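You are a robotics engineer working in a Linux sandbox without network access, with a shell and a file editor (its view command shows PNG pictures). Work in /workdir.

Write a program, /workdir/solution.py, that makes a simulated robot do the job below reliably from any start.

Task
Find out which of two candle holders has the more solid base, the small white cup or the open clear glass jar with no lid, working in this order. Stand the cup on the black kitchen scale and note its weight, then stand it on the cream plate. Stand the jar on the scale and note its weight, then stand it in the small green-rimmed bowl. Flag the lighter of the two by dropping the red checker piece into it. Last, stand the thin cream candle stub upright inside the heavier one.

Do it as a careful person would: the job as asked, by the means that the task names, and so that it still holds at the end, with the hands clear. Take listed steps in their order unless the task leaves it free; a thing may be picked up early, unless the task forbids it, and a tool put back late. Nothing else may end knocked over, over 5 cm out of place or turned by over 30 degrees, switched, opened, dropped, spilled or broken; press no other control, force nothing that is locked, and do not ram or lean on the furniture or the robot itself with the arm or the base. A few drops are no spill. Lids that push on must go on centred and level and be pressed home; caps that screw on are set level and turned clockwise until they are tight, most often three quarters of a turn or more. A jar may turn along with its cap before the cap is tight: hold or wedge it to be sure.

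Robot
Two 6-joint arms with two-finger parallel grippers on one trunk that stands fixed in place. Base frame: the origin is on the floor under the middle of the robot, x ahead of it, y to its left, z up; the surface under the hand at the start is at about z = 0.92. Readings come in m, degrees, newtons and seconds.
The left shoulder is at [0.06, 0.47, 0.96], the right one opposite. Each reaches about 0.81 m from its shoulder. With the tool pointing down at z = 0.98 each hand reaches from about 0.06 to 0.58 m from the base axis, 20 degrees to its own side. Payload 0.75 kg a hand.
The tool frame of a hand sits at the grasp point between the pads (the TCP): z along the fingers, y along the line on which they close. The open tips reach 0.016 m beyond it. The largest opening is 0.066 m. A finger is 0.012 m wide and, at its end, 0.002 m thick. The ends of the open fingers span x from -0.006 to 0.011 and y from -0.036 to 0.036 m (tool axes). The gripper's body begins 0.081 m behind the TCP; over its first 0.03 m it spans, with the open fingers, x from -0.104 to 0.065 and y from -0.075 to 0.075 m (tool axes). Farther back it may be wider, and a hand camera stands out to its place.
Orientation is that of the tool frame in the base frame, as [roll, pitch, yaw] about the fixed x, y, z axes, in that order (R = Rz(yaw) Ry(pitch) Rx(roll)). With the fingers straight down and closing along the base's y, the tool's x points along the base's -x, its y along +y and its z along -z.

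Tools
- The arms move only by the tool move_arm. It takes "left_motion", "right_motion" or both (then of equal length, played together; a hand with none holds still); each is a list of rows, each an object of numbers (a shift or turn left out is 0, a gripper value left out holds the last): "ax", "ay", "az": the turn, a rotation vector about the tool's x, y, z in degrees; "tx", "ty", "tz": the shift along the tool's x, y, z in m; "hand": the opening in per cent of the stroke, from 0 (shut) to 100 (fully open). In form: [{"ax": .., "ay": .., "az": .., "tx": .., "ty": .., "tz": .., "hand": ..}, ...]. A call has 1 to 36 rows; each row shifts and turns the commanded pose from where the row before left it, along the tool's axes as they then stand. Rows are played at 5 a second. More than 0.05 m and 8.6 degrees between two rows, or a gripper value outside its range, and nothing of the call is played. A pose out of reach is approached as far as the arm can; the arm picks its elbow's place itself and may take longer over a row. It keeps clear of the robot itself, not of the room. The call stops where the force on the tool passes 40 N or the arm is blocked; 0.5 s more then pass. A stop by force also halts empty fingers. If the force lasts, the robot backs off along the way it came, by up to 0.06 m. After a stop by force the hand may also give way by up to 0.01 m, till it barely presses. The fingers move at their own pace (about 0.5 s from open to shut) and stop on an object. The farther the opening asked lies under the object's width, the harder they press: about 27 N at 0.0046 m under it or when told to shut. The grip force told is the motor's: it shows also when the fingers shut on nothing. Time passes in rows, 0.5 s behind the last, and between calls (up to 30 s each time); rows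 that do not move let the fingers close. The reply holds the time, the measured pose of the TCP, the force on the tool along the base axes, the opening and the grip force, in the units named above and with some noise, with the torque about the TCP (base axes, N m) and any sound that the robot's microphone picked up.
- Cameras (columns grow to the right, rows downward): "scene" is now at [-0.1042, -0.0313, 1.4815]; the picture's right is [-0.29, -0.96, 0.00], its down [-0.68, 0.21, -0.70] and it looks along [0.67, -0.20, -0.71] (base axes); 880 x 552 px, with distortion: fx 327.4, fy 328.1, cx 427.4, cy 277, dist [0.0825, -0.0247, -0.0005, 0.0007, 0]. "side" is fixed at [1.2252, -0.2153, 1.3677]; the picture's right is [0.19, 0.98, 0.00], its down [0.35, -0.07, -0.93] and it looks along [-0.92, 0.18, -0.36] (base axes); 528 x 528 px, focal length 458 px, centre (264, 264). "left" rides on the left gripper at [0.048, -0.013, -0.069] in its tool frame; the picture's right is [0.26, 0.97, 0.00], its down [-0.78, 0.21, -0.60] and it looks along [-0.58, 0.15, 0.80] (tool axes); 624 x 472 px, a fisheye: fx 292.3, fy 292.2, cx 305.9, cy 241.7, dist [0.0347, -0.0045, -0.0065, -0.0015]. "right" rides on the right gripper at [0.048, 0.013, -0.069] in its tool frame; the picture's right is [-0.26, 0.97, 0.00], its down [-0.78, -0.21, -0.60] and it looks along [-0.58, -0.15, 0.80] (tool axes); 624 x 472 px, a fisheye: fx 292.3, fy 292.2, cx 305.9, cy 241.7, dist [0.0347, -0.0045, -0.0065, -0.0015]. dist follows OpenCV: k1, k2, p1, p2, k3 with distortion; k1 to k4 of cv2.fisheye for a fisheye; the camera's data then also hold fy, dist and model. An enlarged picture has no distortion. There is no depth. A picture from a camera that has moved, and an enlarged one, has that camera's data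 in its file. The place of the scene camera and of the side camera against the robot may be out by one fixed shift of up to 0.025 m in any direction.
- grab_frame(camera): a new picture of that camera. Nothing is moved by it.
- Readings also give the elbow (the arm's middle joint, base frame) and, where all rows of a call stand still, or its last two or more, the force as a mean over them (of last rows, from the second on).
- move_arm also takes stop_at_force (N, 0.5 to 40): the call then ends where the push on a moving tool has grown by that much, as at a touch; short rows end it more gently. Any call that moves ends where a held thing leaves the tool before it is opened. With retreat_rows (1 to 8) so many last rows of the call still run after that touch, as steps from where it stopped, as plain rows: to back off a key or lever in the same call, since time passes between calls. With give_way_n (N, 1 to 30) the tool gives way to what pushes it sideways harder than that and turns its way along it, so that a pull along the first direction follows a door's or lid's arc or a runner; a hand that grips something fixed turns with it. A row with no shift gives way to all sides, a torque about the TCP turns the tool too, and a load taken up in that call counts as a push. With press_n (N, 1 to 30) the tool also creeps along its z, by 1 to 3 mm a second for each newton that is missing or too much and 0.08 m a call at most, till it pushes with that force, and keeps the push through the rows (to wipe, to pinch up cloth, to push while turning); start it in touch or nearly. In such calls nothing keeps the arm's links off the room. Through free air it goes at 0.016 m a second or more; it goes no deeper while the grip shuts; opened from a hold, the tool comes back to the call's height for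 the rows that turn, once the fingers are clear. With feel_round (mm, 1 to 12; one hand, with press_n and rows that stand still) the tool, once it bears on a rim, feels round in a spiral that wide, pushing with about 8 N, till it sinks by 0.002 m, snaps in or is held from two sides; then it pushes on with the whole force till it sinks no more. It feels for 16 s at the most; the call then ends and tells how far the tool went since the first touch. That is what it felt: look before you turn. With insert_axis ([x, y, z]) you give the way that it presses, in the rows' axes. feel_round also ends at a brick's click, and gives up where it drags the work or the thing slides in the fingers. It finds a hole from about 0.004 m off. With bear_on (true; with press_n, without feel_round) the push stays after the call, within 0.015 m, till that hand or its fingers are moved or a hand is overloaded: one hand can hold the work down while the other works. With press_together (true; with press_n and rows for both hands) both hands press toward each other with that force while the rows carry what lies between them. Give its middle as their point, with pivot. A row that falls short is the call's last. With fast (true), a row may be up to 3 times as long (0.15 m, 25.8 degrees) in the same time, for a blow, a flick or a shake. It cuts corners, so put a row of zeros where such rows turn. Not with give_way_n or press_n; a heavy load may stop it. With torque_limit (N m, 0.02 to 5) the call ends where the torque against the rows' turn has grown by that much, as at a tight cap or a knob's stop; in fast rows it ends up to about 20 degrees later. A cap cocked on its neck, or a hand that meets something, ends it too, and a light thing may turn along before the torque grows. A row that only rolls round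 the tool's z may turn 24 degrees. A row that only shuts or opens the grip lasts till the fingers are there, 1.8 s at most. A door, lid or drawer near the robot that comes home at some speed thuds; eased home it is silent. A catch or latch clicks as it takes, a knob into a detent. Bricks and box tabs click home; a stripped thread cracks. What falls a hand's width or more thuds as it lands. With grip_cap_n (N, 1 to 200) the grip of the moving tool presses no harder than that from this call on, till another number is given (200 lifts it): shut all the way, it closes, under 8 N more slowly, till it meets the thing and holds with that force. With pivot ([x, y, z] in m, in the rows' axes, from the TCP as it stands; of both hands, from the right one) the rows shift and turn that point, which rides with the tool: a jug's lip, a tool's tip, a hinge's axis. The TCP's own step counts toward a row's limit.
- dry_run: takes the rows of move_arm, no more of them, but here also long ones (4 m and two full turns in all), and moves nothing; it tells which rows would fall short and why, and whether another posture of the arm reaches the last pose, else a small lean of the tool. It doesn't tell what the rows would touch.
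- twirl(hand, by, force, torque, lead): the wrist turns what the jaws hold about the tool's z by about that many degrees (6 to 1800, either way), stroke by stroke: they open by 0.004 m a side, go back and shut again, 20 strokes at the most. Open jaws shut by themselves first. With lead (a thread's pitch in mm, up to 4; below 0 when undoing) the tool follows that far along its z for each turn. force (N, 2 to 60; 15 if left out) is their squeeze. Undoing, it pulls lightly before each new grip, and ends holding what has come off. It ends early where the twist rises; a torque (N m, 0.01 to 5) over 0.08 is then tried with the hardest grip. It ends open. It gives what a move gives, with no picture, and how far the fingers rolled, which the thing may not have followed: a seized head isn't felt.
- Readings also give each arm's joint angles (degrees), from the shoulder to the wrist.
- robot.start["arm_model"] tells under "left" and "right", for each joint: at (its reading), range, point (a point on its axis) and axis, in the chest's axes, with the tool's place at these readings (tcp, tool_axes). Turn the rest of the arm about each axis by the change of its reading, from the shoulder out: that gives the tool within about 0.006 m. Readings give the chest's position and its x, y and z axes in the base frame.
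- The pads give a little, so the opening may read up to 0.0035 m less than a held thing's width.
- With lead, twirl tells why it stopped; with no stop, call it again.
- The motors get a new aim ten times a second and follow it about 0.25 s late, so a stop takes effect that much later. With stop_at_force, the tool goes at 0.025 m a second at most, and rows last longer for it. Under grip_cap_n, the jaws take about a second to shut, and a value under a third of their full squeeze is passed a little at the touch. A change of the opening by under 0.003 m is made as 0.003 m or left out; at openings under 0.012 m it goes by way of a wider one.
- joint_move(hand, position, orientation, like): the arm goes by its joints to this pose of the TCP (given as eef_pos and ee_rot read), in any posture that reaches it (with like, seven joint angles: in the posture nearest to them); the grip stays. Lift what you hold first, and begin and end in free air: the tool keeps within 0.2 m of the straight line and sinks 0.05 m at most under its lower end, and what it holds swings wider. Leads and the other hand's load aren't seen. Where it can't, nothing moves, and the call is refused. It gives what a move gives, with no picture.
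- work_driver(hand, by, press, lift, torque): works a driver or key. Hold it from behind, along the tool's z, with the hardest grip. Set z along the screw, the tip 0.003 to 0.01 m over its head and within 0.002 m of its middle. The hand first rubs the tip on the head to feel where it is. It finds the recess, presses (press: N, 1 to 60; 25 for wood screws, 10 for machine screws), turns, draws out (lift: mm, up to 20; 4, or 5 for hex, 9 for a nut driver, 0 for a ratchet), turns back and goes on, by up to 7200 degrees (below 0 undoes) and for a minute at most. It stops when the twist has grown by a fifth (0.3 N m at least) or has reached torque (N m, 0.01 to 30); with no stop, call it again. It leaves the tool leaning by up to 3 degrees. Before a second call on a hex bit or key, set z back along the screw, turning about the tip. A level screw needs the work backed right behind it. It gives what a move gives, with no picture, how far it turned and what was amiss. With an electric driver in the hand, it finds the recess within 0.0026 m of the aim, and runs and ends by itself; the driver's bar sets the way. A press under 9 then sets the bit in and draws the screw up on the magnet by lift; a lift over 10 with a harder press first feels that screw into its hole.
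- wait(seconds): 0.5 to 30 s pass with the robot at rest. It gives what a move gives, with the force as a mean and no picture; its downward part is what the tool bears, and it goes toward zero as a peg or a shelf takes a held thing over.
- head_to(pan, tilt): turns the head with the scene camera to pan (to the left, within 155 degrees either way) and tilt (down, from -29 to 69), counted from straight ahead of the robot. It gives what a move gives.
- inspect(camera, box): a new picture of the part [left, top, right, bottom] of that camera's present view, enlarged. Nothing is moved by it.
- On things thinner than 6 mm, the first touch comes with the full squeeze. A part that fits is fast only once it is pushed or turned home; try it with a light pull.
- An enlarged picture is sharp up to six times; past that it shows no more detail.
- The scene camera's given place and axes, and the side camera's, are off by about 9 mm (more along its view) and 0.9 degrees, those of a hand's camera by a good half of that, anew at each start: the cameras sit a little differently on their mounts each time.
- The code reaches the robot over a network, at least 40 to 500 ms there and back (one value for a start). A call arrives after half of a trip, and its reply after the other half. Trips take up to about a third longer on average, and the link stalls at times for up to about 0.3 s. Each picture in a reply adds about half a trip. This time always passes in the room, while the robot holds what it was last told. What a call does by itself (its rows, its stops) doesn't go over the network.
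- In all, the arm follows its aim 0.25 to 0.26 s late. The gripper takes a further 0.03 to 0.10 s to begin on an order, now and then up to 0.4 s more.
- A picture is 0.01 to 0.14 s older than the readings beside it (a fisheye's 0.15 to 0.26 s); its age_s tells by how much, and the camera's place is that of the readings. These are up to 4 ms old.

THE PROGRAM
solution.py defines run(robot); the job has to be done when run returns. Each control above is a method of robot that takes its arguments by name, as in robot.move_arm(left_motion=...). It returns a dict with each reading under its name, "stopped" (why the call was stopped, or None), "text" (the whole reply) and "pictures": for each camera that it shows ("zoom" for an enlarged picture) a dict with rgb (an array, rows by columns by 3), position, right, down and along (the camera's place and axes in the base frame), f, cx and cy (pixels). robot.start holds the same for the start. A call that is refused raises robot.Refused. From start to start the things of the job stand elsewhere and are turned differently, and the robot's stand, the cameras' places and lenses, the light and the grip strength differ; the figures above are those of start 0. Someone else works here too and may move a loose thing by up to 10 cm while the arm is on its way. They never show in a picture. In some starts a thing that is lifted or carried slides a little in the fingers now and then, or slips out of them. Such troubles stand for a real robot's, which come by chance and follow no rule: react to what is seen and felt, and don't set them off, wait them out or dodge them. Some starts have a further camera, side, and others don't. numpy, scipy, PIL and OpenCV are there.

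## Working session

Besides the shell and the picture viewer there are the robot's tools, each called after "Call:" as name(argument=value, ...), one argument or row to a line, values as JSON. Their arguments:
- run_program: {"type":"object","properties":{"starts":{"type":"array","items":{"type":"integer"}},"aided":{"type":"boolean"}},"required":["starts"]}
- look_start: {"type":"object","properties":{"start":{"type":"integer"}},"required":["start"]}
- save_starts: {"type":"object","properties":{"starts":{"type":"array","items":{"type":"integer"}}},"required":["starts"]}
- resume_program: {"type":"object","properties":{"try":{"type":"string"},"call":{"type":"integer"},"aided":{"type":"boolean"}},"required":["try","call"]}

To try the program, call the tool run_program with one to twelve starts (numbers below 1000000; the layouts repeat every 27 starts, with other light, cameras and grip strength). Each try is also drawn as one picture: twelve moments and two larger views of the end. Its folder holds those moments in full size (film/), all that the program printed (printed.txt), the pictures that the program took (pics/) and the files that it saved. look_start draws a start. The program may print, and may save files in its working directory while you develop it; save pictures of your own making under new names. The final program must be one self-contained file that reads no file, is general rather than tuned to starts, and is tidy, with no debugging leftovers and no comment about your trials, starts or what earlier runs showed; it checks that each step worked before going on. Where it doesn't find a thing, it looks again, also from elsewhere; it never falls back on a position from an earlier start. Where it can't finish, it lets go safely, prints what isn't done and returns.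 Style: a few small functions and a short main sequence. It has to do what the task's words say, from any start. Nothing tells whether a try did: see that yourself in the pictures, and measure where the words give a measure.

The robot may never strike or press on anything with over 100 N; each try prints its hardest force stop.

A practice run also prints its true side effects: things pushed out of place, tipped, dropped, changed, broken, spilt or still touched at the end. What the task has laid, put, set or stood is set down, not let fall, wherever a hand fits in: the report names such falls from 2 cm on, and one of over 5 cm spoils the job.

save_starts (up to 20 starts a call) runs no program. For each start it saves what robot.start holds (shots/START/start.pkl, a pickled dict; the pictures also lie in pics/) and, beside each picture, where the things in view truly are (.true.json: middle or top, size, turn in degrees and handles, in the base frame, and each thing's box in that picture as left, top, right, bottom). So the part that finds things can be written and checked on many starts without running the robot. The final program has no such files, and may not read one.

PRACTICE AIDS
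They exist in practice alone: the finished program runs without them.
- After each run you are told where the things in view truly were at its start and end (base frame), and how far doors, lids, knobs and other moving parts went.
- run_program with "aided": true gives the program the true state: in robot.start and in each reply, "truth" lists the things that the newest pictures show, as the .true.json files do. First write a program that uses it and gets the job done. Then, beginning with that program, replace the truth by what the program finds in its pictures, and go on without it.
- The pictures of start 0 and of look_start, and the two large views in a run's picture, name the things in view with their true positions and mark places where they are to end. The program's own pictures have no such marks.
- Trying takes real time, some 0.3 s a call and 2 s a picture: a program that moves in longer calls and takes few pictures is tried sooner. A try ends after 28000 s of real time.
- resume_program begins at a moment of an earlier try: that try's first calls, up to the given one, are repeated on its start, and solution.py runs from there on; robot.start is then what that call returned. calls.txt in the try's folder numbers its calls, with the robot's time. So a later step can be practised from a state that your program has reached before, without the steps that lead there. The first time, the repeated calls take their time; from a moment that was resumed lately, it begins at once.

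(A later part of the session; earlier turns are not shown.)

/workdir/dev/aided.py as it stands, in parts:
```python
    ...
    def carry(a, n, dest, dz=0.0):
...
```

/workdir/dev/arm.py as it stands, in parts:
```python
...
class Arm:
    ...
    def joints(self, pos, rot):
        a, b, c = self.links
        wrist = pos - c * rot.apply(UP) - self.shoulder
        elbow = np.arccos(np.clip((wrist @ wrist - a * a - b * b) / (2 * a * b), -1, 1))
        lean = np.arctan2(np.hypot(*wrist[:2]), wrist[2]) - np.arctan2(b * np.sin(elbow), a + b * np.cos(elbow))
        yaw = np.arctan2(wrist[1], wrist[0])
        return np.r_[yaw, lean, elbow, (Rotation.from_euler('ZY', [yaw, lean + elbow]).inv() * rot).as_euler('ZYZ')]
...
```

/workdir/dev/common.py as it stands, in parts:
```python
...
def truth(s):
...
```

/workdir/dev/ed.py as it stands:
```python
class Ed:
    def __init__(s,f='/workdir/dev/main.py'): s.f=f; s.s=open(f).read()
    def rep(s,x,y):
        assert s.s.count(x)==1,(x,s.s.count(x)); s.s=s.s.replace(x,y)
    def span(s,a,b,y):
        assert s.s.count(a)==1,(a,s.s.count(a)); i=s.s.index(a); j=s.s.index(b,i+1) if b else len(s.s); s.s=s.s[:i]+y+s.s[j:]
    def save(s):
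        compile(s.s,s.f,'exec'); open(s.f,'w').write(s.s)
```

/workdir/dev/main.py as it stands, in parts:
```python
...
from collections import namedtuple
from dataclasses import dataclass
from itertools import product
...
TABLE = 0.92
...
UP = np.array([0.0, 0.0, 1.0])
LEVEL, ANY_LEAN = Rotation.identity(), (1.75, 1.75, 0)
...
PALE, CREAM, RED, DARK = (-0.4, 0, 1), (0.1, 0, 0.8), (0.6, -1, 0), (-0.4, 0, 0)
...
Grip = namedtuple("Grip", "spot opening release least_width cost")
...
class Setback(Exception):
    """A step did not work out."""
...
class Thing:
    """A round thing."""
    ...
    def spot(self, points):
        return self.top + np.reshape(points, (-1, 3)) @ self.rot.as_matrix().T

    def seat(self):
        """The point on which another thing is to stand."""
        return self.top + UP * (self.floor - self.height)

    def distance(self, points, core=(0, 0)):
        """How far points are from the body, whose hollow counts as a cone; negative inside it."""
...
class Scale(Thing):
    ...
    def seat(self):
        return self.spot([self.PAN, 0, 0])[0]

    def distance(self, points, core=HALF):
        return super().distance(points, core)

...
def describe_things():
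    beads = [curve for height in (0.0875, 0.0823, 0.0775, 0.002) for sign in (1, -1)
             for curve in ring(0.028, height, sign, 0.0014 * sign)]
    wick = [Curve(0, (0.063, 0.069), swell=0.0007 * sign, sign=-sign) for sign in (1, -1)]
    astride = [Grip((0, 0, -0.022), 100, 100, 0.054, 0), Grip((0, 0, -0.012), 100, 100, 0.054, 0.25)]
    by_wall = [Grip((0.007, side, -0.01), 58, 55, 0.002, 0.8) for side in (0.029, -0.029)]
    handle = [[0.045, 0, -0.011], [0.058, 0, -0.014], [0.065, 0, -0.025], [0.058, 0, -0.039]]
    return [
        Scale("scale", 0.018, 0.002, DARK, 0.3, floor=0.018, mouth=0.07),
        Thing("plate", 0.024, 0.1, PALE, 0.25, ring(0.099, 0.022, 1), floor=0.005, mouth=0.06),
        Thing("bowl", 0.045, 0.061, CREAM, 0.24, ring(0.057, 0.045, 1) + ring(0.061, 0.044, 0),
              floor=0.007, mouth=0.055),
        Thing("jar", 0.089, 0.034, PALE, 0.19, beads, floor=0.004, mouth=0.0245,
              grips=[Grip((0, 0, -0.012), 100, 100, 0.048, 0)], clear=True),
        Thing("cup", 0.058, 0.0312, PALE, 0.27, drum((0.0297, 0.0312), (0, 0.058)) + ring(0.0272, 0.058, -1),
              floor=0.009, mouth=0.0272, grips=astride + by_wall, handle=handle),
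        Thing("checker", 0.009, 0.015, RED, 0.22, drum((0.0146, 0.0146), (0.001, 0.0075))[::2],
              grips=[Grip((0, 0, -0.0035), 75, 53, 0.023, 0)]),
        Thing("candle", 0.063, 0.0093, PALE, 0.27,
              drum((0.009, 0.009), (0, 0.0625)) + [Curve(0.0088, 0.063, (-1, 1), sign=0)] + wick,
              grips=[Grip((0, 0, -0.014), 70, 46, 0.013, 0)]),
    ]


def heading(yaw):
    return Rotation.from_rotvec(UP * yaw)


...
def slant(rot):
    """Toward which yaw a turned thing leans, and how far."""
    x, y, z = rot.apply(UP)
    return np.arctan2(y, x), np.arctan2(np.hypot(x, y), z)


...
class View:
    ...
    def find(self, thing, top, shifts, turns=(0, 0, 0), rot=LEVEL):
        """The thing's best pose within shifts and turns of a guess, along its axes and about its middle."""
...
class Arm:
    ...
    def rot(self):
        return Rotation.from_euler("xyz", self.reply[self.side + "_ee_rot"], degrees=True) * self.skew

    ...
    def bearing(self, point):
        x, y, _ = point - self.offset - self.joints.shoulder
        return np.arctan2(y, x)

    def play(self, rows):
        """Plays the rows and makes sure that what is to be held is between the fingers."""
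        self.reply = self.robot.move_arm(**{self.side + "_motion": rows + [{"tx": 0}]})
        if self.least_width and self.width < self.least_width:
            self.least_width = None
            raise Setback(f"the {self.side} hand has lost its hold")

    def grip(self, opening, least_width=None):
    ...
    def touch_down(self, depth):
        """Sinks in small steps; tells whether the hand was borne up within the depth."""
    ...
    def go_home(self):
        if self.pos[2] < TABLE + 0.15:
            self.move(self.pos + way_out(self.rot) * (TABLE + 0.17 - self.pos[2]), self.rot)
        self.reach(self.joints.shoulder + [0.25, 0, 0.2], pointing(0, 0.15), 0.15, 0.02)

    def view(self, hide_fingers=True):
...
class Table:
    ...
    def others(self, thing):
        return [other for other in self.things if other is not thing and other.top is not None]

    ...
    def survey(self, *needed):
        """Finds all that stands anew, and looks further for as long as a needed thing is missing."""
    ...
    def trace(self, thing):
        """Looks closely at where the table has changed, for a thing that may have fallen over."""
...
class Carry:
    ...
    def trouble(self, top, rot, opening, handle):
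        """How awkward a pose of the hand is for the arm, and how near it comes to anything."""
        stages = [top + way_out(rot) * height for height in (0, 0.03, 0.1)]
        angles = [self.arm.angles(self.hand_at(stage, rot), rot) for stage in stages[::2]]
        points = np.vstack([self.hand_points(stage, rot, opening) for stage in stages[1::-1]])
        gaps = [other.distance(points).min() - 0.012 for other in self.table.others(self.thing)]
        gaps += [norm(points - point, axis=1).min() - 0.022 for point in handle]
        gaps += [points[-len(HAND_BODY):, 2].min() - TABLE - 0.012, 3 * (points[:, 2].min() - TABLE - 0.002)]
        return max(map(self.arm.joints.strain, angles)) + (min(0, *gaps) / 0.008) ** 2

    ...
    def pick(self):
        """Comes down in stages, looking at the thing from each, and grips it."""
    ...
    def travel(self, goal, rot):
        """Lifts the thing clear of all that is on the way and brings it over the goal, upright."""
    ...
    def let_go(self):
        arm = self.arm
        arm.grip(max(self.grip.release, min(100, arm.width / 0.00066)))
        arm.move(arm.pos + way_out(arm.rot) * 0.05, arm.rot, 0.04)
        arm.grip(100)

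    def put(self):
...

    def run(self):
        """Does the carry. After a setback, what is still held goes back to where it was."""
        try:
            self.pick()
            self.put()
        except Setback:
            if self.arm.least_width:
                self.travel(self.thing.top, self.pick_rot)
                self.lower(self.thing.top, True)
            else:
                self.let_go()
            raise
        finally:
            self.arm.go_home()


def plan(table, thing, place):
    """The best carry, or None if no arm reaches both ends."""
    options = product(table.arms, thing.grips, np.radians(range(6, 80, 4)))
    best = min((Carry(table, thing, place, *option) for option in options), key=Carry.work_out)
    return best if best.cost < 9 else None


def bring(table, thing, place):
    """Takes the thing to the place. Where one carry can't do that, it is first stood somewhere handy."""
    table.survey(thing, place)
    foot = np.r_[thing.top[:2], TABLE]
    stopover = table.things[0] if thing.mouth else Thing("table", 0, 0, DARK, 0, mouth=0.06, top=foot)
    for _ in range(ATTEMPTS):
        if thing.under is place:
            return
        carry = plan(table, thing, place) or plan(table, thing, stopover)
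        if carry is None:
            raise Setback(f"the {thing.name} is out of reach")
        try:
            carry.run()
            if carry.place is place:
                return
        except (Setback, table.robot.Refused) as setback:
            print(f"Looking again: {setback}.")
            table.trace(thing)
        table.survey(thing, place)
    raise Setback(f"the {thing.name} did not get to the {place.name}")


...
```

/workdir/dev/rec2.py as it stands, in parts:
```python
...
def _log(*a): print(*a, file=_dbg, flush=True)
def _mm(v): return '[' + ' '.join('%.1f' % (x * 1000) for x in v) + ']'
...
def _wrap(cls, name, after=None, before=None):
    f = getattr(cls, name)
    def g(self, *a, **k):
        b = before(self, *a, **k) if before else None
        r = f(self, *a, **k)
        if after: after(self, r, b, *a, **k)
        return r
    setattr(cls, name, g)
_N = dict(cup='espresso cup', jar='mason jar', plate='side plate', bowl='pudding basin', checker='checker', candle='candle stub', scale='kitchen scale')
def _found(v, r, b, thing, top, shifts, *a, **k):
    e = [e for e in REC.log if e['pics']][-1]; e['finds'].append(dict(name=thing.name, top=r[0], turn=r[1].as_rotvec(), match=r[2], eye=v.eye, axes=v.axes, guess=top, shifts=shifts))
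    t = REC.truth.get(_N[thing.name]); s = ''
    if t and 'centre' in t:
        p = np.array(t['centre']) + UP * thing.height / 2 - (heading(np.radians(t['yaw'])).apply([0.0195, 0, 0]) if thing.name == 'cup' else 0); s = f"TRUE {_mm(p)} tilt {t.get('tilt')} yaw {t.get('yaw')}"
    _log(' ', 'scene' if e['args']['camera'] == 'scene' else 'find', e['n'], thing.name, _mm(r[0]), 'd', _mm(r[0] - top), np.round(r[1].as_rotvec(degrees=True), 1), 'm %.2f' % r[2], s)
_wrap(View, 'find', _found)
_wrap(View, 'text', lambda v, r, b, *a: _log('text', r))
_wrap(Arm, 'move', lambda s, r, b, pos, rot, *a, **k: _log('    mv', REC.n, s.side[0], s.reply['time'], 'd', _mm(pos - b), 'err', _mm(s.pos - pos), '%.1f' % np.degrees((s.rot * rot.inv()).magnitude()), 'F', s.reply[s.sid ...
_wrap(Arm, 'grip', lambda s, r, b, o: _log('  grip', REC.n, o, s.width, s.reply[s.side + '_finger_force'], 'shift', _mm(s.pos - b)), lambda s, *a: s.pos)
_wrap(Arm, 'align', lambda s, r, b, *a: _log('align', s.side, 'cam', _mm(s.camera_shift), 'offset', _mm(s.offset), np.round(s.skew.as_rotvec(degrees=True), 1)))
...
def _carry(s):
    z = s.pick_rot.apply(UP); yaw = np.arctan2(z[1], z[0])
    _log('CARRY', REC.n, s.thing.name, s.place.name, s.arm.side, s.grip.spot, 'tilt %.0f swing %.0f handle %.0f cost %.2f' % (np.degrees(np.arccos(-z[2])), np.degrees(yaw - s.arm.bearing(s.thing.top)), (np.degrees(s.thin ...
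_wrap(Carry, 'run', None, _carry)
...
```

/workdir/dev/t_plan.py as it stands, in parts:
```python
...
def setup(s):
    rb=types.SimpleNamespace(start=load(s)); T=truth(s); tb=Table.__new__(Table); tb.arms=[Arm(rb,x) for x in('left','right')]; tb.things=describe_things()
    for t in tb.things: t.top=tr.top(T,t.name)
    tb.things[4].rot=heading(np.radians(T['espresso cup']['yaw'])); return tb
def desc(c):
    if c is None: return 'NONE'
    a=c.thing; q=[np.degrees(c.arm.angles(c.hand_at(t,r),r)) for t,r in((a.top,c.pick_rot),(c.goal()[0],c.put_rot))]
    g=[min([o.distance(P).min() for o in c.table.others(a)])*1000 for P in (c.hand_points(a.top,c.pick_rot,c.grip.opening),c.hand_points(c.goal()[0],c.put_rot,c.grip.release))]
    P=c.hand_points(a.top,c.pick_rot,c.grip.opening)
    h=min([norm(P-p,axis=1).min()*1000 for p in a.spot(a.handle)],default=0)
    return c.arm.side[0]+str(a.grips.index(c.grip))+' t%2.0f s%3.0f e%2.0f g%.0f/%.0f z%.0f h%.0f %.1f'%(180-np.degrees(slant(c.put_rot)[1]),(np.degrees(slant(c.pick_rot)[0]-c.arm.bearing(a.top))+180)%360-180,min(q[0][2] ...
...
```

```bash
cd /workdir; export OMP_NUM_THREADS=1; sed -i 's/3 \* (points\[:, 2\].min() - TABLE - 0.002)/3 * (points[:, 2].min() - TABLE - 0.001)/' dev/main.py; cat > dev/t_plan2.py <<'E'
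from t_plan import *
rng=np.random.default_rng(int(sys.argv[2])); mode=sys.argv[1]; n=0; cs=[]
while n<int(sys.argv[3]):
    s=rng.integers(27); tb=setup(s); scale, plate, bowl, jar, cup, checker, candle = tb.things
    if mode=='move':
        a=cup; b=scale; a.top=a.top+heading(rng.uniform(0,7)).apply([rng.uniform(.05,.1),0,0])
    else:
        k=rng.integers(4); a,b,src=[(candle,cup,None),(jar,bowl,scale),(jar,scale,None),(candle,cup,None)][k]
        cup.top=plate.seat()+UP*cup.height
        p0=a.top if src is None else src.seat(); m=p0+(b.seat()-p0)*rng.uniform(0,1)+rng.normal(0,.03,3); m[2]=TABLE+a.radius
        foot=np.r_[a.top[:2],TABLE]; a.rot=Rotation.from_euler('ZY',[rng.uniform(0,7),np.pi/2]); a.top=m+a.rot.apply(UP*a.height/2)
        b=scale if a.mouth else Thing("table", 0, 0, DARK, 0, mouth=0.06, top=foot)
    P=a.spot([[0,0,-a.height*f] for f in (0.1,.5,.9)]); P[:,2]=TABLE+.003
    if min(o.distance(P).min() for o in tb.others(a))<a.radius+.003: continue
    n+=1; c=plan(tb,a,b); cs.append(c.cost if c else 99)
    d=[norm((a.top-x.joints.shoulder)[:2]) for x in tb.arms]; arm=tb.arms[np.argmin(d)]
    ang=slant(a.rot)[0] if a.leans else a.rot.as_rotvec()[2]
    if cs[-1]>1.8 or a.grips.index(c.grip)>1: print(s,a.name,np.round(a.top[:2],2),np.round(d,2),'rel%4.0f'%((np.degrees(ang-arm.bearing(a.top))+180)%360-180),desc(c),flush=True)
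print(mode,np.round(np.percentile(cs,[50,75,90]),1),np.mean(np.array(cs)>9))
E
cd dev; timeout 560 python t_plan2.py move 0 120 > /tmp/a.txt & timeout 560 python t_plan2.py lie 1 120 > /tmp/b.txt; wait; cat /tmp/a.txt /tmp/b.txt
```

```text
17 cup [ 0.67 -0.02] [0.78 0.76] rel -36 r0 t66 s-10 e37 g32/13 z13 h39 2.3
7 cup [ 0.73 -0.06] [0.86 0.79] rel -63 NONE
20 cup [0.66 0.03] [0.74 0.78] rel  36 l1 t58 s  0 e39 g13/37 z37 h32 2.1
15 cup [0.65 0.02] [0.75 0.77] rel-143 l1 t70 s 20 e39 g41/16 z16 h22 2.4
7 cup [ 0.66 -0.16] [0.87 0.68] rel -59 r2 t50 s-10 e47 g8/42 z42 h45 2.2
26 cup [ 0.65 -0.02] [0.77 0.75] rel 145 r1 t66 s-10 e43 g44/23 z23 h18 2.2
16 cup [ 0.66 -0.02] [0.78 0.75] rel -99 r2 t74 s  0 e46 g28/11 z11 h43 2.4
7 cup [ 0.7  -0.07] [0.83 0.76] rel -64 r0 t66 s-10 e38 g31/13 z13 h23 2.1
1 cup [ 0.75 -0.08] [0.88 0.79] rel  11 NONE
7 cup [ 0.63 -0.16] [0.85 0.65] rel -60 r2 t50 s-20 e52 g16/42 z42 h43 1.8
15 cup [0.71 0.  ] [0.8  0.81] rel-144 NONE
1 cup [ 0.68 -0.02] [0.79 0.76] rel   4 r0 t66 s  0 e36 g34/13 z13 h51 2.3
11 cup [ 0.63 -0.15] [0.84 0.66] rel -29 r2 t50 s-10 e56 g11/42 z42 h38 1.7
26 cup [0.69 0.01] [0.78 0.79] rel-142 NONE
7 cup [ 0.7  -0.03] [0.81 0.78] rel -67 r1 t74 s  0 e33 g25/9 z9 h15 8.6
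15 cup [0.71 0.01] [0.8  0.81] rel-145 NONE
1 cup [ 0.7  -0.03] [0.81 0.78] rel   5 r1 t74 s  0 e35 g36/9 z9 h50 6.3
15 cup [ 0.71 -0.02] [0.81 0.79] rel 145 NONE
15 cup [0.68 0.05] [0.75 0.81] rel-146 l1 t70 s 10 e43 g41/16 z16 h17 2.3
move [0.8 1.2 2.3] 0.05
23 candle [0.33 0.13] [0.43 0.66] rel 178 l0 t50 s-13 e113 g9/42 z-0 h0 2.2
20 candle [0.39 0.05] [0.54 0.62] rel  -2 r0 t54 s 55 e38 g1/29 z-0 h0 4.9
4 jar [ 0.58 -0.16] [0.81 0.6 ] rel 152 r0 t58 s-13 e59 g12/68 z23 h0 1.8
16 jar [ 0.6  -0.08] [0.77 0.67] rel   0 NONE
12 jar [ 0.66 -0.2 ] [0.9  0.66] rel  33 NONE
12 candle [0.39 0.14] [0.47 0.69] rel  92 l0 t62 s-70 e79 g3/28 z0 h0 2.6
15 jar [ 0.49 -0.16] [0.76 0.53] rel -16 NONE
18 candle [0.43 0.09] [0.52 0.67] rel  64 l0 t70 s-72 e61 g-4/15 z-4 h0 5.8
11 candle [0.34 0.1 ] [0.46 0.63] rel -23 r0 t50 s 28 e54 g16/25 z-0 h0 1.9
21 jar [ 0.55 -0.17] [0.81 0.58] rel -24 NONE
18 candle [0.51 0.08] [0.6  0.71] rel  51 NONE
0 jar [ 0.67 -0.18] [0.89 0.67] rel  12 NONE
6 candle [0.29 0.32] [0.27 0.82] rel  35 l0 t58 s-130 e102 g8/54 z-0 h0 2.0
23 candle [0.33 0.2 ] [0.38 0.72] rel 161 l0 t50 s-19 e119 g9/42 z4 h0 1.9
6 candle [0.31 0.21] [0.36 0.73] rel -18 l0 t66 s141 e83 g1/65 z0 h0 3.8
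17 candle [0.35 0.09] [0.48 0.63] rel 127 l0 t74 s-53 e74 g8/21 z5 h0 2.4
10 candle [0.33 0.24] [0.35 0.76] rel  99 l0 t46 s-91 e98 g-5/31 z-1 h0 5.8
23 candle [0.33 0.12] [0.45 0.65] rel   1 l0 t78 s-179 e65 g17/46 z5 h0 3.3
5 candle [0.36 0.12] [0.46 0.66] rel 130 l0 t74 s-19 e87 g9/72 z1 h0 2.5
12 jar [ 0.68 -0.17] [0.89 0.69] rel  20 NONE
13 candle [0.37 0.24] [0.39 0.77] rel  24 l0 t74 s-156 e79 g0/63 z5 h0 4.0
2 candle [0.31 0.08] [0.46 0.61] rel -54 l0 t74 s 95 e70 g29/49 z1 h0 1.8
20 candle [0.37 0.05] [0.52 0.61] rel  -6 r0 t62 s 44 e43 g7/15 z0 h0 2.6
4 candle [0.32 0.16] [0.41 0.68] rel -11 l0 t74 s138 e75 g9/28 z1 h0 1.9
1 jar [ 0.51 -0.22] [0.83 0.52] rel -15 NONE
15 candle [0.29 0.15] [0.4  0.66] rel 145 l0 t50 s-23 e119 g11/33 z-0 h0 1.9
22 candle [0.25 0.19] [0.34 0.69] rel-179 l0 t50 s 13 e131 g52/26 z-0 h0 2.1
13 candle [0.36 0.27] [0.36 0.8 ] rel 124 l0 t50 s-34 e125 g-5/71 z-4 h0 6.1
22 jar [ 0.6  -0.13] [0.8  0.64] rel -29 NONE
5 candle [0.37 0.15] [0.45 0.69] rel  38 l0 t74 s-111 e70 g8/72 z1 h0 2.2
22 candle [0.31 0.2 ] [0.37 0.72] rel -49 l0 t62 s 98 e92 g-6/25 z-4 h0 6.3
11 candle [0.34 0.12] [0.45 0.66] rel 170 l0 t50 s-10 e109 g33/30 z4 h0 1.9
26 candle [0.31 0.17] [0.39 0.69] rel -37 l0 t62 s125 e78 g-1/40 z0 h0 3.8
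13 candle [0.34 0.18] [0.4  0.71] rel  23 l0 t74 s-125 e79 g13/63 z1 h0 1.9
26 jar [ 0.58 -0.13] [0.8  0.63] rel -25 NONE
23 jar [ 0.65 -0.07] [0.8  0.71] rel  30 NONE
5 candle [0.37 0.13] [0.46 0.68] rel  69 l0 t62 s-93 e70 g6/74 z0 h0 2.1
5 candle [0.31 0.09] [0.45 0.61] rel -48 l0 t74 s100 e72 g43/72 z1 h0 1.8
20 candle [0.41 0.1 ] [0.51 0.67] rel  86 l0 t74 s-63 e64 g7/40 z1 h0 2.3
4 jar [ 0.71 -0.13] [0.88 0.73] rel -21 NONE
17 candle [0.43 0.03] [0.57 0.62] rel  29 NONE
0 jar [ 0.62 -0.14] [0.83 0.65] rel  65 r0 t78 s-41 e52 g22/34 z4 h0 1.9
10 candle [0.32 0.21] [0.37 0.73] rel 120 l0 t50 s-38 e121 g-4/31 z-4 h0 5.6
2 candle [0.38 0.09] [0.5  0.64] rel  24 NONE
8 candle [0.32 0.33] [0.3  0.84] rel  67 l0 t50 s-113 e100 g13/99 z4 h0 1.8
14 jar [ 0.59 -0.22] [0.87 0.59] rel  12 NONE
9 candle [0.3  0.08] [0.45 0.6 ] rel  62 l0 t78 s-78 e78 g14/18 z1 h0 2.3
2 candle [0.32 0.19] [0.38 0.71] rel 163 l0 t50 s -5 e119 g5/46 z-0 h0 2.7
2 candle [0.35 0.09] [0.48 0.64] rel  55 l0 t78 s-86 e69 g1/50 z1 h0 4.4
7 jar [ 0.6  -0.21] [0.87 0.59] rel   9 NONE
3 candle [0.32 0.18] [0.39 0.7 ] rel  17 l0 t74 s166 e76 g-2/64 z1 h0 5.2
0 candle [0.31 0.1 ] [0.45 0.63] rel  -3 r0 t54 s 43 e43 g11/37 z-0 h0 2.6
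0 candle [0.35 0.21] [0.39 0.74] rel 128 l0 t50 s-40 e114 g5/55 z-0 h0 2.3
16 jar [ 0.62 -0.16] [0.84 0.64] rel  54 r0 t78 s-50 e54 g13/34 z1 h0 1.9
5 jar [ 0.41 -0.27] [0.82 0.41] rel-166 r0 t54 s-21 e92 g11/71 z12 h0 1.8
21 candle [0.31 0.23] [0.35 0.74] rel  58 l0 t74 s-91 e100 g8/69 z1 h0 2.4
25 candle [0.32 0.25] [0.34 0.76] rel  12 l0 t74 s160 e89 g8/52 z1 h0 2.4
21 jar [ 0.59 -0.09] [0.77 0.66] rel -15 NONE
19 candle [0.27 0.21] [0.33 0.72] rel  28 l0 t62 s-152 e86 g19/64 z4 h0 1.9
17 candle [0.35 0.09] [0.48 0.63] rel  71 l0 t66 s-72 e75 g-4/13 z-4 h0 5.3
20 jar [ 0.58 -0.18] [0.83 0.59] rel  -4 NONE
23 jar [ 0.66 -0.18] [0.88 0.67] rel -68 r0 t74 s 43 e42 g5/40 z4 h0 3.7
6 candle [0.31 0.28] [0.31 0.79] rel  19 l0 t74 s-130 e100 g8/69 z1 h0 2.2
13 candle [0.33 0.23] [0.36 0.75] rel  45 l0 t74 s-166 e83 g11/63 z1 h0 2.1
12 jar [ 0.77 -0.2 ] [0.97 0.76] rel  59 NONE
25 candle [0.27 0.27] [0.28 0.77] rel 172 l0 t50 s -8 e140 g46/55 z4 h0 2.5
lie [ 1.9  3.8 99. ] 0.15833333333333333
```

```bash
cd /workdir; export OMP_NUM_THREADS=1; python - <<'E'
import sys; sys.path.insert(0,'dev')
from ed import Ed
e=Ed()
e.span('    astride = [','    handle = [[','''    astride = [Grip((-short, 0, -depth), 100, 100, 0.054, cost)
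               for short, depth, cost in ((0, 0.022, 0), (0, 0.012, 0.25), (0.007, 0.008, 1))]
''')
e.rep('astride + by_wall','astride')
e.save()
r=Ed('dev/rec2.py')
r.span('def _found','_wrap(View, \'find\'','''def _found(v, r, b, thing, top, shifts, turns=(0, 0, 0), rot=LEVEL):
    e = [e for e in REC.log if e['pics']][-1]; e['finds'].append(dict(name=thing.name, top=r.top, turn=r.rot.as_rotvec(), match=r.match, eye=v.eye, axes=v.axes, guess=top, shifts=shifts, turns=turns, rot=rot.as_rotvec(), **({'pos': v.pos} if hasattr(v, 'pos') else {})))
    t = REC.truth.get(_N[thing.name]); s = ''
    if t and 'centre' in t:
        p = np.array(t['centre']) + UP * thing.height / 2 - (heading(np.radians(t['yaw'])).apply([0.0195, 0, 0]) if thing.name == 'cup' else 0); s = f"TRUE {_mm(p if t.get('tilt', 0) < 6 else t['centre'])} tilt {t.get('tilt')} yaw {t.get('yaw')}"
    _log(' ', 'scene' if e['args']['camera'] == 'scene' and REC.tag == 'survey' else 'find', e['n'], thing.name, _mm(r.top), 'd', _mm(r.top - top), np.round((r.rot * rot.inv()).as_rotvec(degrees=True), 1), 'm %.2f' % r.match, s)
_wrap(Arm, 'view', lambda s, r, b, *a, **k: setattr(r, 'pos', s.pos))
for _m in ('survey', 'trace', 'confirm', 'read'):
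    _wrap(Table, _m, None, lambda s, *a, _m=_m, **k: (setattr(REC, 'tag', _m), _log(' ' + _m)))
def _candle(s):
    if s.thing.name == 'candle':
        a = s.arm; x, y, _ = a.rot.apply([0, 1, 0]); a.view().find(s.thing, a.pos + a.rot.apply(s.hold), (0.012, 0.002, 0.012), (0.02, 0.35, 0), heading(np.arctan2(-x, y)))
_wrap(Carry, 'level', None, _candle)
''')
r.rep("(np.degrees(s.thing.yaw - yaw) + 180) % 360 - 180, s.cost())","(np.degrees(s.thing.rot.as_rotvec()[2] - yaw) + 180) % 360 - 180, s.cost)")
r.rep("'skew', np.round","'rot', np.round(s.thing.rot.as_rotvec(degrees=True)), 'skew', np.round")
r.save()
E
cat dev/main.py dev/rec2.py > solution.py
```

```text
(no output)
```

Call:
run_program(
  starts=[2,5,7],
  aided=true,
)

```text
start 2: the program crashed; ended at 76 s after 33 calls; force stops 0; side effects: demitasse2 is still touched; picture: runs/018_start2/film.png
truly, at the start (base frame, m): espresso cup middle [0.599, -0.03, 0.949], turned 0.0 degrees; kitchen scale pan top [0.438, -0.07, 0.938], turned -90.0 degrees; side plate middle [0.45, 0.17, 0.932], turned 100.0 degrees; mason jar middle [0.604, -0.132, 0.964], turned -8.0 degrees; pudding basin middle [0.505, -0.37, 0.943], turned -101.0 degrees; checker middle [0.291, -0.237, 0.924], turned 64.0 degrees; candle stub middle [0.294, 0.109, 0.952], turned -124.0 degrees; kitchen scale tare button middle [0.334, -0.125, 0.939], slid to -0.0 (shut 0.0, open 0.002); egg scale middle [0.47, 0.35, 0.962], turned 0.0 degrees; kitchen scale middle [0.42, -0.07, 0.929], turned -90.0 degrees; egg scale pan middle [0.518, 0.35, 0.967], slid to 0.0001 (shut 0.0, open 0.006)
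truly, at the end (base frame, m): espresso cup middle [0.301, -0.469, 1.145], turned -29.0 degrees; kitchen scale pan top [0.436, -0.07, 0.938], turned -90.0 degrees; side plate middle [0.45, 0.17, 0.932], turned 100.0 degrees; mason jar middle [0.604, -0.132, 0.964], turned -8.0 degrees; pudding basin middle [0.505, -0.37, 0.943], turned -101.0 degrees; checker middle [0.291, -0.237, 0.924], turned 64.0 degrees; candle stub middle [0.294, 0.109, 0.952], turned -124.0 degrees; egg scale middle [0.47, 0.35, 0.962], turned 0.0 degrees; egg scale pan middle [0.518, 0.35, 0.967], slid to 0.0001 (shut 0.0, open 0.006); kitchen scale tare button middle [0.332, -0.126, 0.939], slid to -0.0 (shut 0.0, open 0.002)
truly, parts that move: kitchen scale tare button slides from 0 (shut) to 2 (open) mm: -0 at the start, -0 to -0 on the way, -0 at the end; egg scale pan slides from 0 (shut) to 6 (open) mm: 0.1 at the start, 0.1 to 0.1 on the way, 0.1 at the end
Traceback (most recent call last):
  File "solution.py", line 893, in run
    try: _run(REC)
         ~~~~^^^^^
  File "solution.py", line 816, in run
    bring(table, holder, scale)
    ~~~~~^^^^^^^^^^^^^^^^^^^^^^
  File "solution.py", line 784, in bring
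    carry.run()
    ~~~~~~~~~^^
  File "solution.py", line 857, in g
    r = f(self, *a, **k)
  File "solution.py", line 752, in run
    self.pick()
    ~~~~~~~~~^^
  File "solution.py", line 857, in g
    r = f(self, *a, **k)
  File "solution.py", line 688, in pick
    arm.grip(0, self.grip.least_width)
    ~~~~~~~~^^^^^^^^^^^^^^^^^^^^^^^^^^
  File "solution.py", line 858, in g
    if after: after(self, r, b, *a, **k)
              ~~~~~^^^^^^^^^^^^^^^^^^^^^
TypeError: <lambda>() takes 4 positional arguments but 5 were given

start 5: the program crashed; ended at 61 s after 27 calls; force stops 0; side effects: demitasse2 tipped; demitasse2 is still touched; picture: runs/018_start5/film.png
truly, at the start (base frame, m): espresso cup middle [0.599, -0.03, 0.949], turned 0.0 degrees; kitchen scale pan top [0.438, -0.07, 0.938], turned -90.0 degrees; side plate middle [0.49, 0.15, 0.932], turned -92.0 degrees; mason jar middle [0.669, -0.162, 0.964], turned -158.0 degrees; pudding basin middle [0.495, -0.343, 0.943], turned 60.0 degrees; checker middle [0.359, -0.249, 0.924], turned 134.0 degrees; candle stub middle [0.3, 0.125, 0.952], turned 149.0 degrees; kitchen scale tare button middle [0.334, -0.125, 0.939], slid to -0.0 (shut 0.0, open 0.002); egg scale middle [0.47, 0.35, 0.962], turned 0.0 degrees; kitchen scale middle [0.42, -0.07, 0.929], turned -90.0 degrees; egg scale pan middle [0.518, 0.35, 0.967], slid to 0.0001 (shut 0.0, open 0.006)
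truly, at the end (base frame, m): espresso cup middle [0.309, -0.501, 1.15], turned -50.0 degrees; kitchen scale pan top [0.433, -0.072, 0.938], turned -90.0 degrees; side plate middle [0.49, 0.15, 0.932], turned -92.0 degrees; mason jar middle [0.669, -0.162, 0.964], turned -158.0 degrees; pudding basin middle [0.495, -0.343, 0.943], turned 60.0 degrees; checker middle [0.359, -0.249, 0.924], turned 134.0 degrees; candle stub middle [0.3, 0.125, 0.952], turned 149.0 degrees; egg scale middle [0.47, 0.35, 0.962], turned 0.0 degrees; egg scale pan middle [0.518, 0.35, 0.967], slid to 0.0001 (shut 0.0, open 0.006); kitchen scale tare button middle [0.329, -0.126, 0.939], slid to -0.0 (shut 0.0, open 0.002)
truly, parts that move: kitchen scale tare button slides from 0 (shut) to 2 (open) mm: -0 at the start, -0 to -0 on the way, -0 at the end; egg scale pan slides from 0 (shut) to 6 (open) mm: 0.1 at the start, 0.1 to 0.1 on the way, 0.1 at the end; island drawer slides from 0 (shut) to 410 (open) mm: 0 at the start, 0 to 0 on the way, 0 at the end
Traceback (most recent call last):
  File "solution.py", line 893, in run
    try: _run(REC)
         ~~~~^^^^^
  File "solution.py", line 816, in run
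    bring(table, holder, scale)
    ~~~~~^^^^^^^^^^^^^^^^^^^^^^
  File "solution.py", line 784, in bring
    carry.run()
    ~~~~~~~~~^^
  File "solution.py", line 857, in g
    r = f(self, *a, **k)
  File "solution.py", line 752, in run
    self.pick()
    ~~~~~~~~~^^
  File "solution.py", line 857, in g
    r = f(self, *a, **k)
  File "solution.py", line 688, in pick
    arm.grip(0, self.grip.least_width)
    ~~~~~~~~^^^^^^^^^^^^^^^^^^^^^^^^^^
  File "solution.py", line 858, in g
    if after: after(self, r, b, *a, **k)
              ~~~~~^^^^^^^^^^^^^^^^^^^^^
TypeError: <lambda>() takes 4 positional arguments but 5 were given

start 7: the program crashed; ended at 63 s after 28 calls; force stops 0; side effects: demitasse2 tipped; demitasse2 is still touched; picture: runs/018_start7/film.png
truly, at the start (base frame, m): espresso cup middle [0.655, -0.073, 0.949], turned -32.0 degrees; kitchen scale pan top [0.388, -0.02, 0.938], turned -90.0 degrees; side plate middle [0.43, 0.242, 0.932], turned -2.0 degrees; mason jar middle [0.564, -0.229, 0.964], turned 178.0 degrees; pudding basin middle [0.42, -0.241, 0.943], turned 68.0 degrees; checker middle [0.271, -0.292, 0.924], turned -28.0 degrees; candle stub middle [0.248, 0.175, 0.952], turned 45.0 degrees; egg scale middle [0.42, 0.4, 0.962], turned 0.0 degrees; kitchen scale tare button middle [0.284, -0.075, 0.939], slid to -0.0 (shut 0.0, open 0.002); egg scale pan middle [0.468, 0.4, 0.967], slid to 0.0001 (shut 0.0, open 0.006); kitchen scale middle [0.37, -0.02, 0.929], turned -90.0 degrees
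truly, at the end (base frame, m): espresso cup middle [0.323, -0.457, 1.136], turned -64.0 degrees; kitchen scale pan top [0.388, -0.02, 0.938], turned -90.0 degrees; side plate middle [0.43, 0.242, 0.932], turned -2.0 degrees; mason jar middle [0.564, -0.229, 0.964], turned 178.0 degrees; pudding basin middle [0.42, -0.241, 0.943], turned 68.0 degrees; checker middle [0.271, -0.292, 0.924], turned -28.0 degrees; candle stub middle [0.248, 0.175, 0.952], turned 45.0 degrees; egg scale middle [0.42, 0.4, 0.962], turned 0.0 degrees; egg scale pan middle [0.468, 0.4, 0.967], slid to 0.0001 (shut 0.0, open 0.006); kitchen scale tare button middle [0.284, -0.075, 0.939], slid to -0.0 (shut 0.0, open 0.002)
truly, parts that move: kitchen scale tare button slides from 0 (shut) to 2 (open) mm: -0 at the start, -0 to -0 on the way, -0 at the end; egg scale pan slides from 0 (shut) to 6 (open) mm: 0.1 at the start, 0.1 to 0.1 on the way, 0.1 at the end
Traceback (most recent call last):
  File "solution.py", line 893, in run
    try: _run(REC)
         ~~~~^^^^^
  File "solution.py", line 816, in run
    bring(table, holder, scale)
    ~~~~~^^^^^^^^^^^^^^^^^^^^^^
  File "solution.py", line 784, in bring
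    carry.run()
    ~~~~~~~~~^^
  File "solution.py", line 857, in g
    r = f(self, *a, **k)
  File "solution.py", line 752, in run
    self.pick()
    ~~~~~~~~~^^
  File "solution.py", line 857, in g
    r = f(self, *a, **k)
  File "solution.py", line 688, in pick
    arm.grip(0, self.grip.least_width)
    ~~~~~~~~^^^^^^^^^^^^^^^^^^^^^^^^^^
  File "solution.py", line 858, in g
    if after: after(self, r, b, *a, **k)
              ~~~~~^^^^^^^^^^^^^^^^^^^^^
TypeError: <lambda>() takes 4 positional arguments but 5 were given
```

```bash
cd /workdir; grep -E "STOP|SOUND|SETBACK" runs/018_*/debug.txt | cut -c10-160
```

```text
(no output)
```

```bash
cd /workdir; export OMP_NUM_THREADS=1; grep -hE "find.*cup" runs/018_start[57]/debug.txt | cut -c1-160; python - <<'E'
import sys; sys.path.insert(0,'dev')
from ed import Ed
e=Ed()
e.rep('from dataclasses import','from contextlib import suppress\nfrom dataclasses import')
e.span('    def run(self):','def plan(','''    def back_out(self):
        """Sets what is still held down where it was, or failing that where it is, and lets go."""
        arm = self.arm
        for step in lambda: self.travel(self.thing.top, self.pick_rot), lambda: arm.touch_down(0.2):
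            with suppress(Setback):
                if arm.least_width:
                    step()
        self.let_go()

    def run(self):
        """Does the carry and tells whether it worked."""
        try:
            self.pick()
            self.put()
            done = True
        except Setback as setback:
            print(f"Looking again: {setback}.")
            self.back_out()
            done = False
        self.arm.go_home()
        return done


''')
e.span('''        try:
            carry.run()''','''        table.survey(thing, place)
    raise''','''        if not carry.run():
            table.trace(thing)
        elif carry.place is place:
            return
''')
e.rep('''        self.reply = self.robot.move_arm(**{self.side + "_motion": rows + [{"tx": 0}]})
''','''        try:
            self.reply = self.robot.move_arm(**{self.side + "_motion": rows + [{"tx": 0}]})
        except self.robot.Refused as refusal:
            raise Setback(f"a move was refused ({refusal})") from refusal
''')
e.save()
r=Ed('dev/rec2.py'); r.rep("lambda s, r, b, o: _log('  grip'","lambda s, r, b, o, *a: _log('  grip'"); r.save()
E
cat dev/main.py dev/rec2.py > solution.py
```

```text
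  find 18 cup [583.6 -11.9 976.8] d [2.1 -1.7 -1.2] [ 1.7 -1.7  0. ] m 0.54 TRUE [579.5 -30.0 978.0] tilt 0 yaw 0.0
  find 22 cup [591.7 -3.7 970.9] d [11.0 11.0 0.2] [-1.5  1.2  0. ] m 0.44 TRUE [579.5 -30.0 978.0] tilt 0 yaw 0.0
  find 18 cup [612.1 -51.8 988.1] d [-14.9 32.8 10.1] [ 2.  -1.6  0. ] m 0.55 TRUE [638.5 -62.7 978.0] tilt 0 yaw -32.0
  find 23 cup [610.4 -57.6 981.7] d [0.6 -2.8 0.9] [-0.9  2.3 -0. ] m 0.51 TRUE [638.5 -62.7 978.0] tilt 0 yaw -32.0
```

Call:
run_program(
  starts=[2],
  aided=true,
)

```text
start 2: the program ran to its end; ended at 633 s after 313 calls; force stops 0; side effects: none; picture: runs/019_start2/film.png
truly, at the start (base frame, m): espresso cup middle [0.599, -0.03, 0.949], turned 0.0 degrees; kitchen scale pan top [0.438, -0.07, 0.938], turned -90.0 degrees; side plate middle [0.45, 0.17, 0.932], turned 100.0 degrees; mason jar middle [0.604, -0.132, 0.964], turned -8.0 degrees; pudding basin middle [0.505, -0.37, 0.943], turned -101.0 degrees; checker middle [0.291, -0.237, 0.924], turned 64.0 degrees; candle stub middle [0.294, 0.109, 0.952], turned -124.0 degrees; kitchen scale tare button middle [0.334, -0.125, 0.939], slid to -0.0 (shut 0.0, open 0.002); egg scale middle [0.47, 0.35, 0.962], turned 0.0 degrees; kitchen scale middle [0.42, -0.07, 0.929], turned -90.0 degrees; egg scale pan middle [0.518, 0.35, 0.967], slid to 0.0001 (shut 0.0, open 0.006)
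truly, at the end (base frame, m): espresso cup middle [0.455, 0.172, 0.954], turned 24.0 degrees; kitchen scale pan top [0.438, -0.07, 0.938], turned -90.0 degrees; side plate middle [0.45, 0.17, 0.932], turned 100.0 degrees; mason jar middle [0.504, -0.369, 0.971], turned -69.0 degrees; pudding basin middle [0.505, -0.37, 0.943], turned -101.0 degrees; checker middle [0.293, -0.237, 0.924], turned 68.0 degrees; candle stub middle [0.294, 0.109, 0.952], turned -124.0 degrees; egg scale middle [0.47, 0.35, 0.962], turned 0.0 degrees; kitchen scale tare button middle [0.334, -0.125, 0.939], slid to -0.0 (shut 0.0, open 0.002); egg scale pan middle [0.518, 0.35, 0.967], slid to 0.0001 (shut 0.0, open 0.006); kitchen scale middle [0.42, -0.07, 0.929], turned -90.0 degrees
truly, parts that move: kitchen scale tare button slides from 0 (shut) to 2 (open) mm: -0 at the start, -0 to -0 on the way, -0 at the end; egg scale pan slides from 0 (shut) to 6 (open) mm: 0.1 at the start, 0.1 to 0.1 on the way, 0.1 at the end
Looking again: the cup is not where it was.
Looking again: the right hand is held up on its way.
The cup weighs 149 g.
The jar weighs 132 g.
Looking again: the right hand is held up on its way.
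Looking again: the right hand is held up on its way.
Looking again: the right hand is held up on its way.
Looking again: the right hand is held up on its way.
Looking again: the right hand is held up on its way.
Looking again: the right hand is held up on its way.
Stopped: the right hand is held up on its way. Not done: drop the checker into the lighter; stand the candle in the heavier.
```

```bash
cd /workdir; grep -E "STOP|SOUND|SETBACK|CARRY" runs/019_*/debug.txt | cut -c1-160; grep -A1 -E "^ (confirm|lower)" runs/019_*/debug.txt | grep find | cut -c1-150
```

```text
CARRY 16 cup scale right (0, 0, -0.022) tilt 54 swing -20 handle -20 cost 1.04 rot [0. 0. 0.] skew [-0.4  0.5 -3.2]
SETBACK 22 the cup is not where it was
CARRY 30 cup scale right (0, 0, -0.022) tilt 62 swing 0 handle -36 cost 2.46 rot [0. 0. 0.] skew [-0.3  1.5 -3.3]
SETBACK 52 the right hand is held up on its way
SOUND 60 heard thud
CARRY 66 cup scale right (0, 0, -0.022) tilt 58 swing -20 handle -4 cost 1.43 rot [ 0.  0. 12.] skew [-0.6  1.8 -2.8]
CARRY 109 cup plate left (0, 0, -0.022) tilt 54 swing 40 handle 59 cost 1.34 rot [ 0.  0. 44.] skew [-3.  -2.7  3.9]
CARRY 143 jar scale right (0, 0, -0.012) tilt 62 swing 0 handle -30 cost 0.91 rot [0. 0. 0.] skew [-0.5 -1.4 -3. ]
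CARRY 174 jar bowl right (0, 0, -0.012) tilt 26 swing 0 handle -47 cost 0.41 rot [0. 0. 0.] skew [-0.4  1.  -3. ]
CARRY 208 checker jar right (0, 0, -0.0035) tilt 50 swing 0 handle -46 cost 4.62 rot [0. 0. 0.] skew [ 0.1  1.1 -3.3]
SETBACK 213 the right hand is held up on its way
CARRY 221 checker jar right (0, 0, -0.0035) tilt 50 swing 0 handle -46 cost 4.61 rot [0. 0. 0.] skew [ 0.1  1.1 -3.3]
SETBACK 227 the right hand is held up on its way
CARRY 235 checker jar right (0, 0, -0.0035) tilt 50 swing 0 handle -46 cost 4.61 rot [0. 0. 0.] skew [ 0.1  1.1 -3.3]
SETBACK 241 the right hand is held up on its way
CARRY 250 checker jar right (0, 0, -0.0035) tilt 50 swing 0 handle -46 cost 4.61 rot [0. 0. 0.] skew [ 0.1  1.1 -3.3]
SETBACK 255 the right hand is held up on its way
CARRY 264 checker jar right (0, 0, -0.0035) tilt 50 swing 0 handle -46 cost 4.62 rot [0. 0. 0.] skew [ 0.1  1.1 -3.3]
SETBACK 269 the right hand is held up on its way
CARRY 279 checker jar right (0, 0, -0.0035) tilt 50 swing 0 handle -46 cost 4.60 rot [0. 0. 0.] skew [ 0.1  1.1 -3.3]
SETBACK 299 the right hand is held up on its way
SETBACK 301 the right hand is held up on its way
SETBACK 313 the right hand is held up on its way
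  find 49 scale [435.7 -76.9 933.1] d [4.1 -0.8 -4.9] [0. 0. 0.] m 0.60 TRUE [420.0 -70.0 938.0] tilt 0 yaw -90.0
  find 88 scale [435.7 -76.9 933.1] d [4.1 -0.8 -4.9] [0. 0. 0.] m 0.59 TRUE [420.0 -70.0 938.0] tilt 0 yaw -90.0
  find 126 plate [456.2 162.0 946.6] d [-3.4 -0.8 2.6] [0. 0. 0.] m 0.55 TRUE [450.0 170.0 944.0] tilt 0 yaw 100.0
  find 156 scale [435.6 -76.9 933.1] d [4.1 -0.8 -4.9] [0. 0. 0.] m 0.57 TRUE [420.0 -70.0 938.0] tilt 0 yaw -90.0
  find 191 jar [520.6 -376.9 1070.2] d [1.5 -0.2 -0.3] [ 0.4 -0.2  0. ] m 0.32 TRUE [507.0 -368.0 1069.5] tilt 1 yaw -69.0
```

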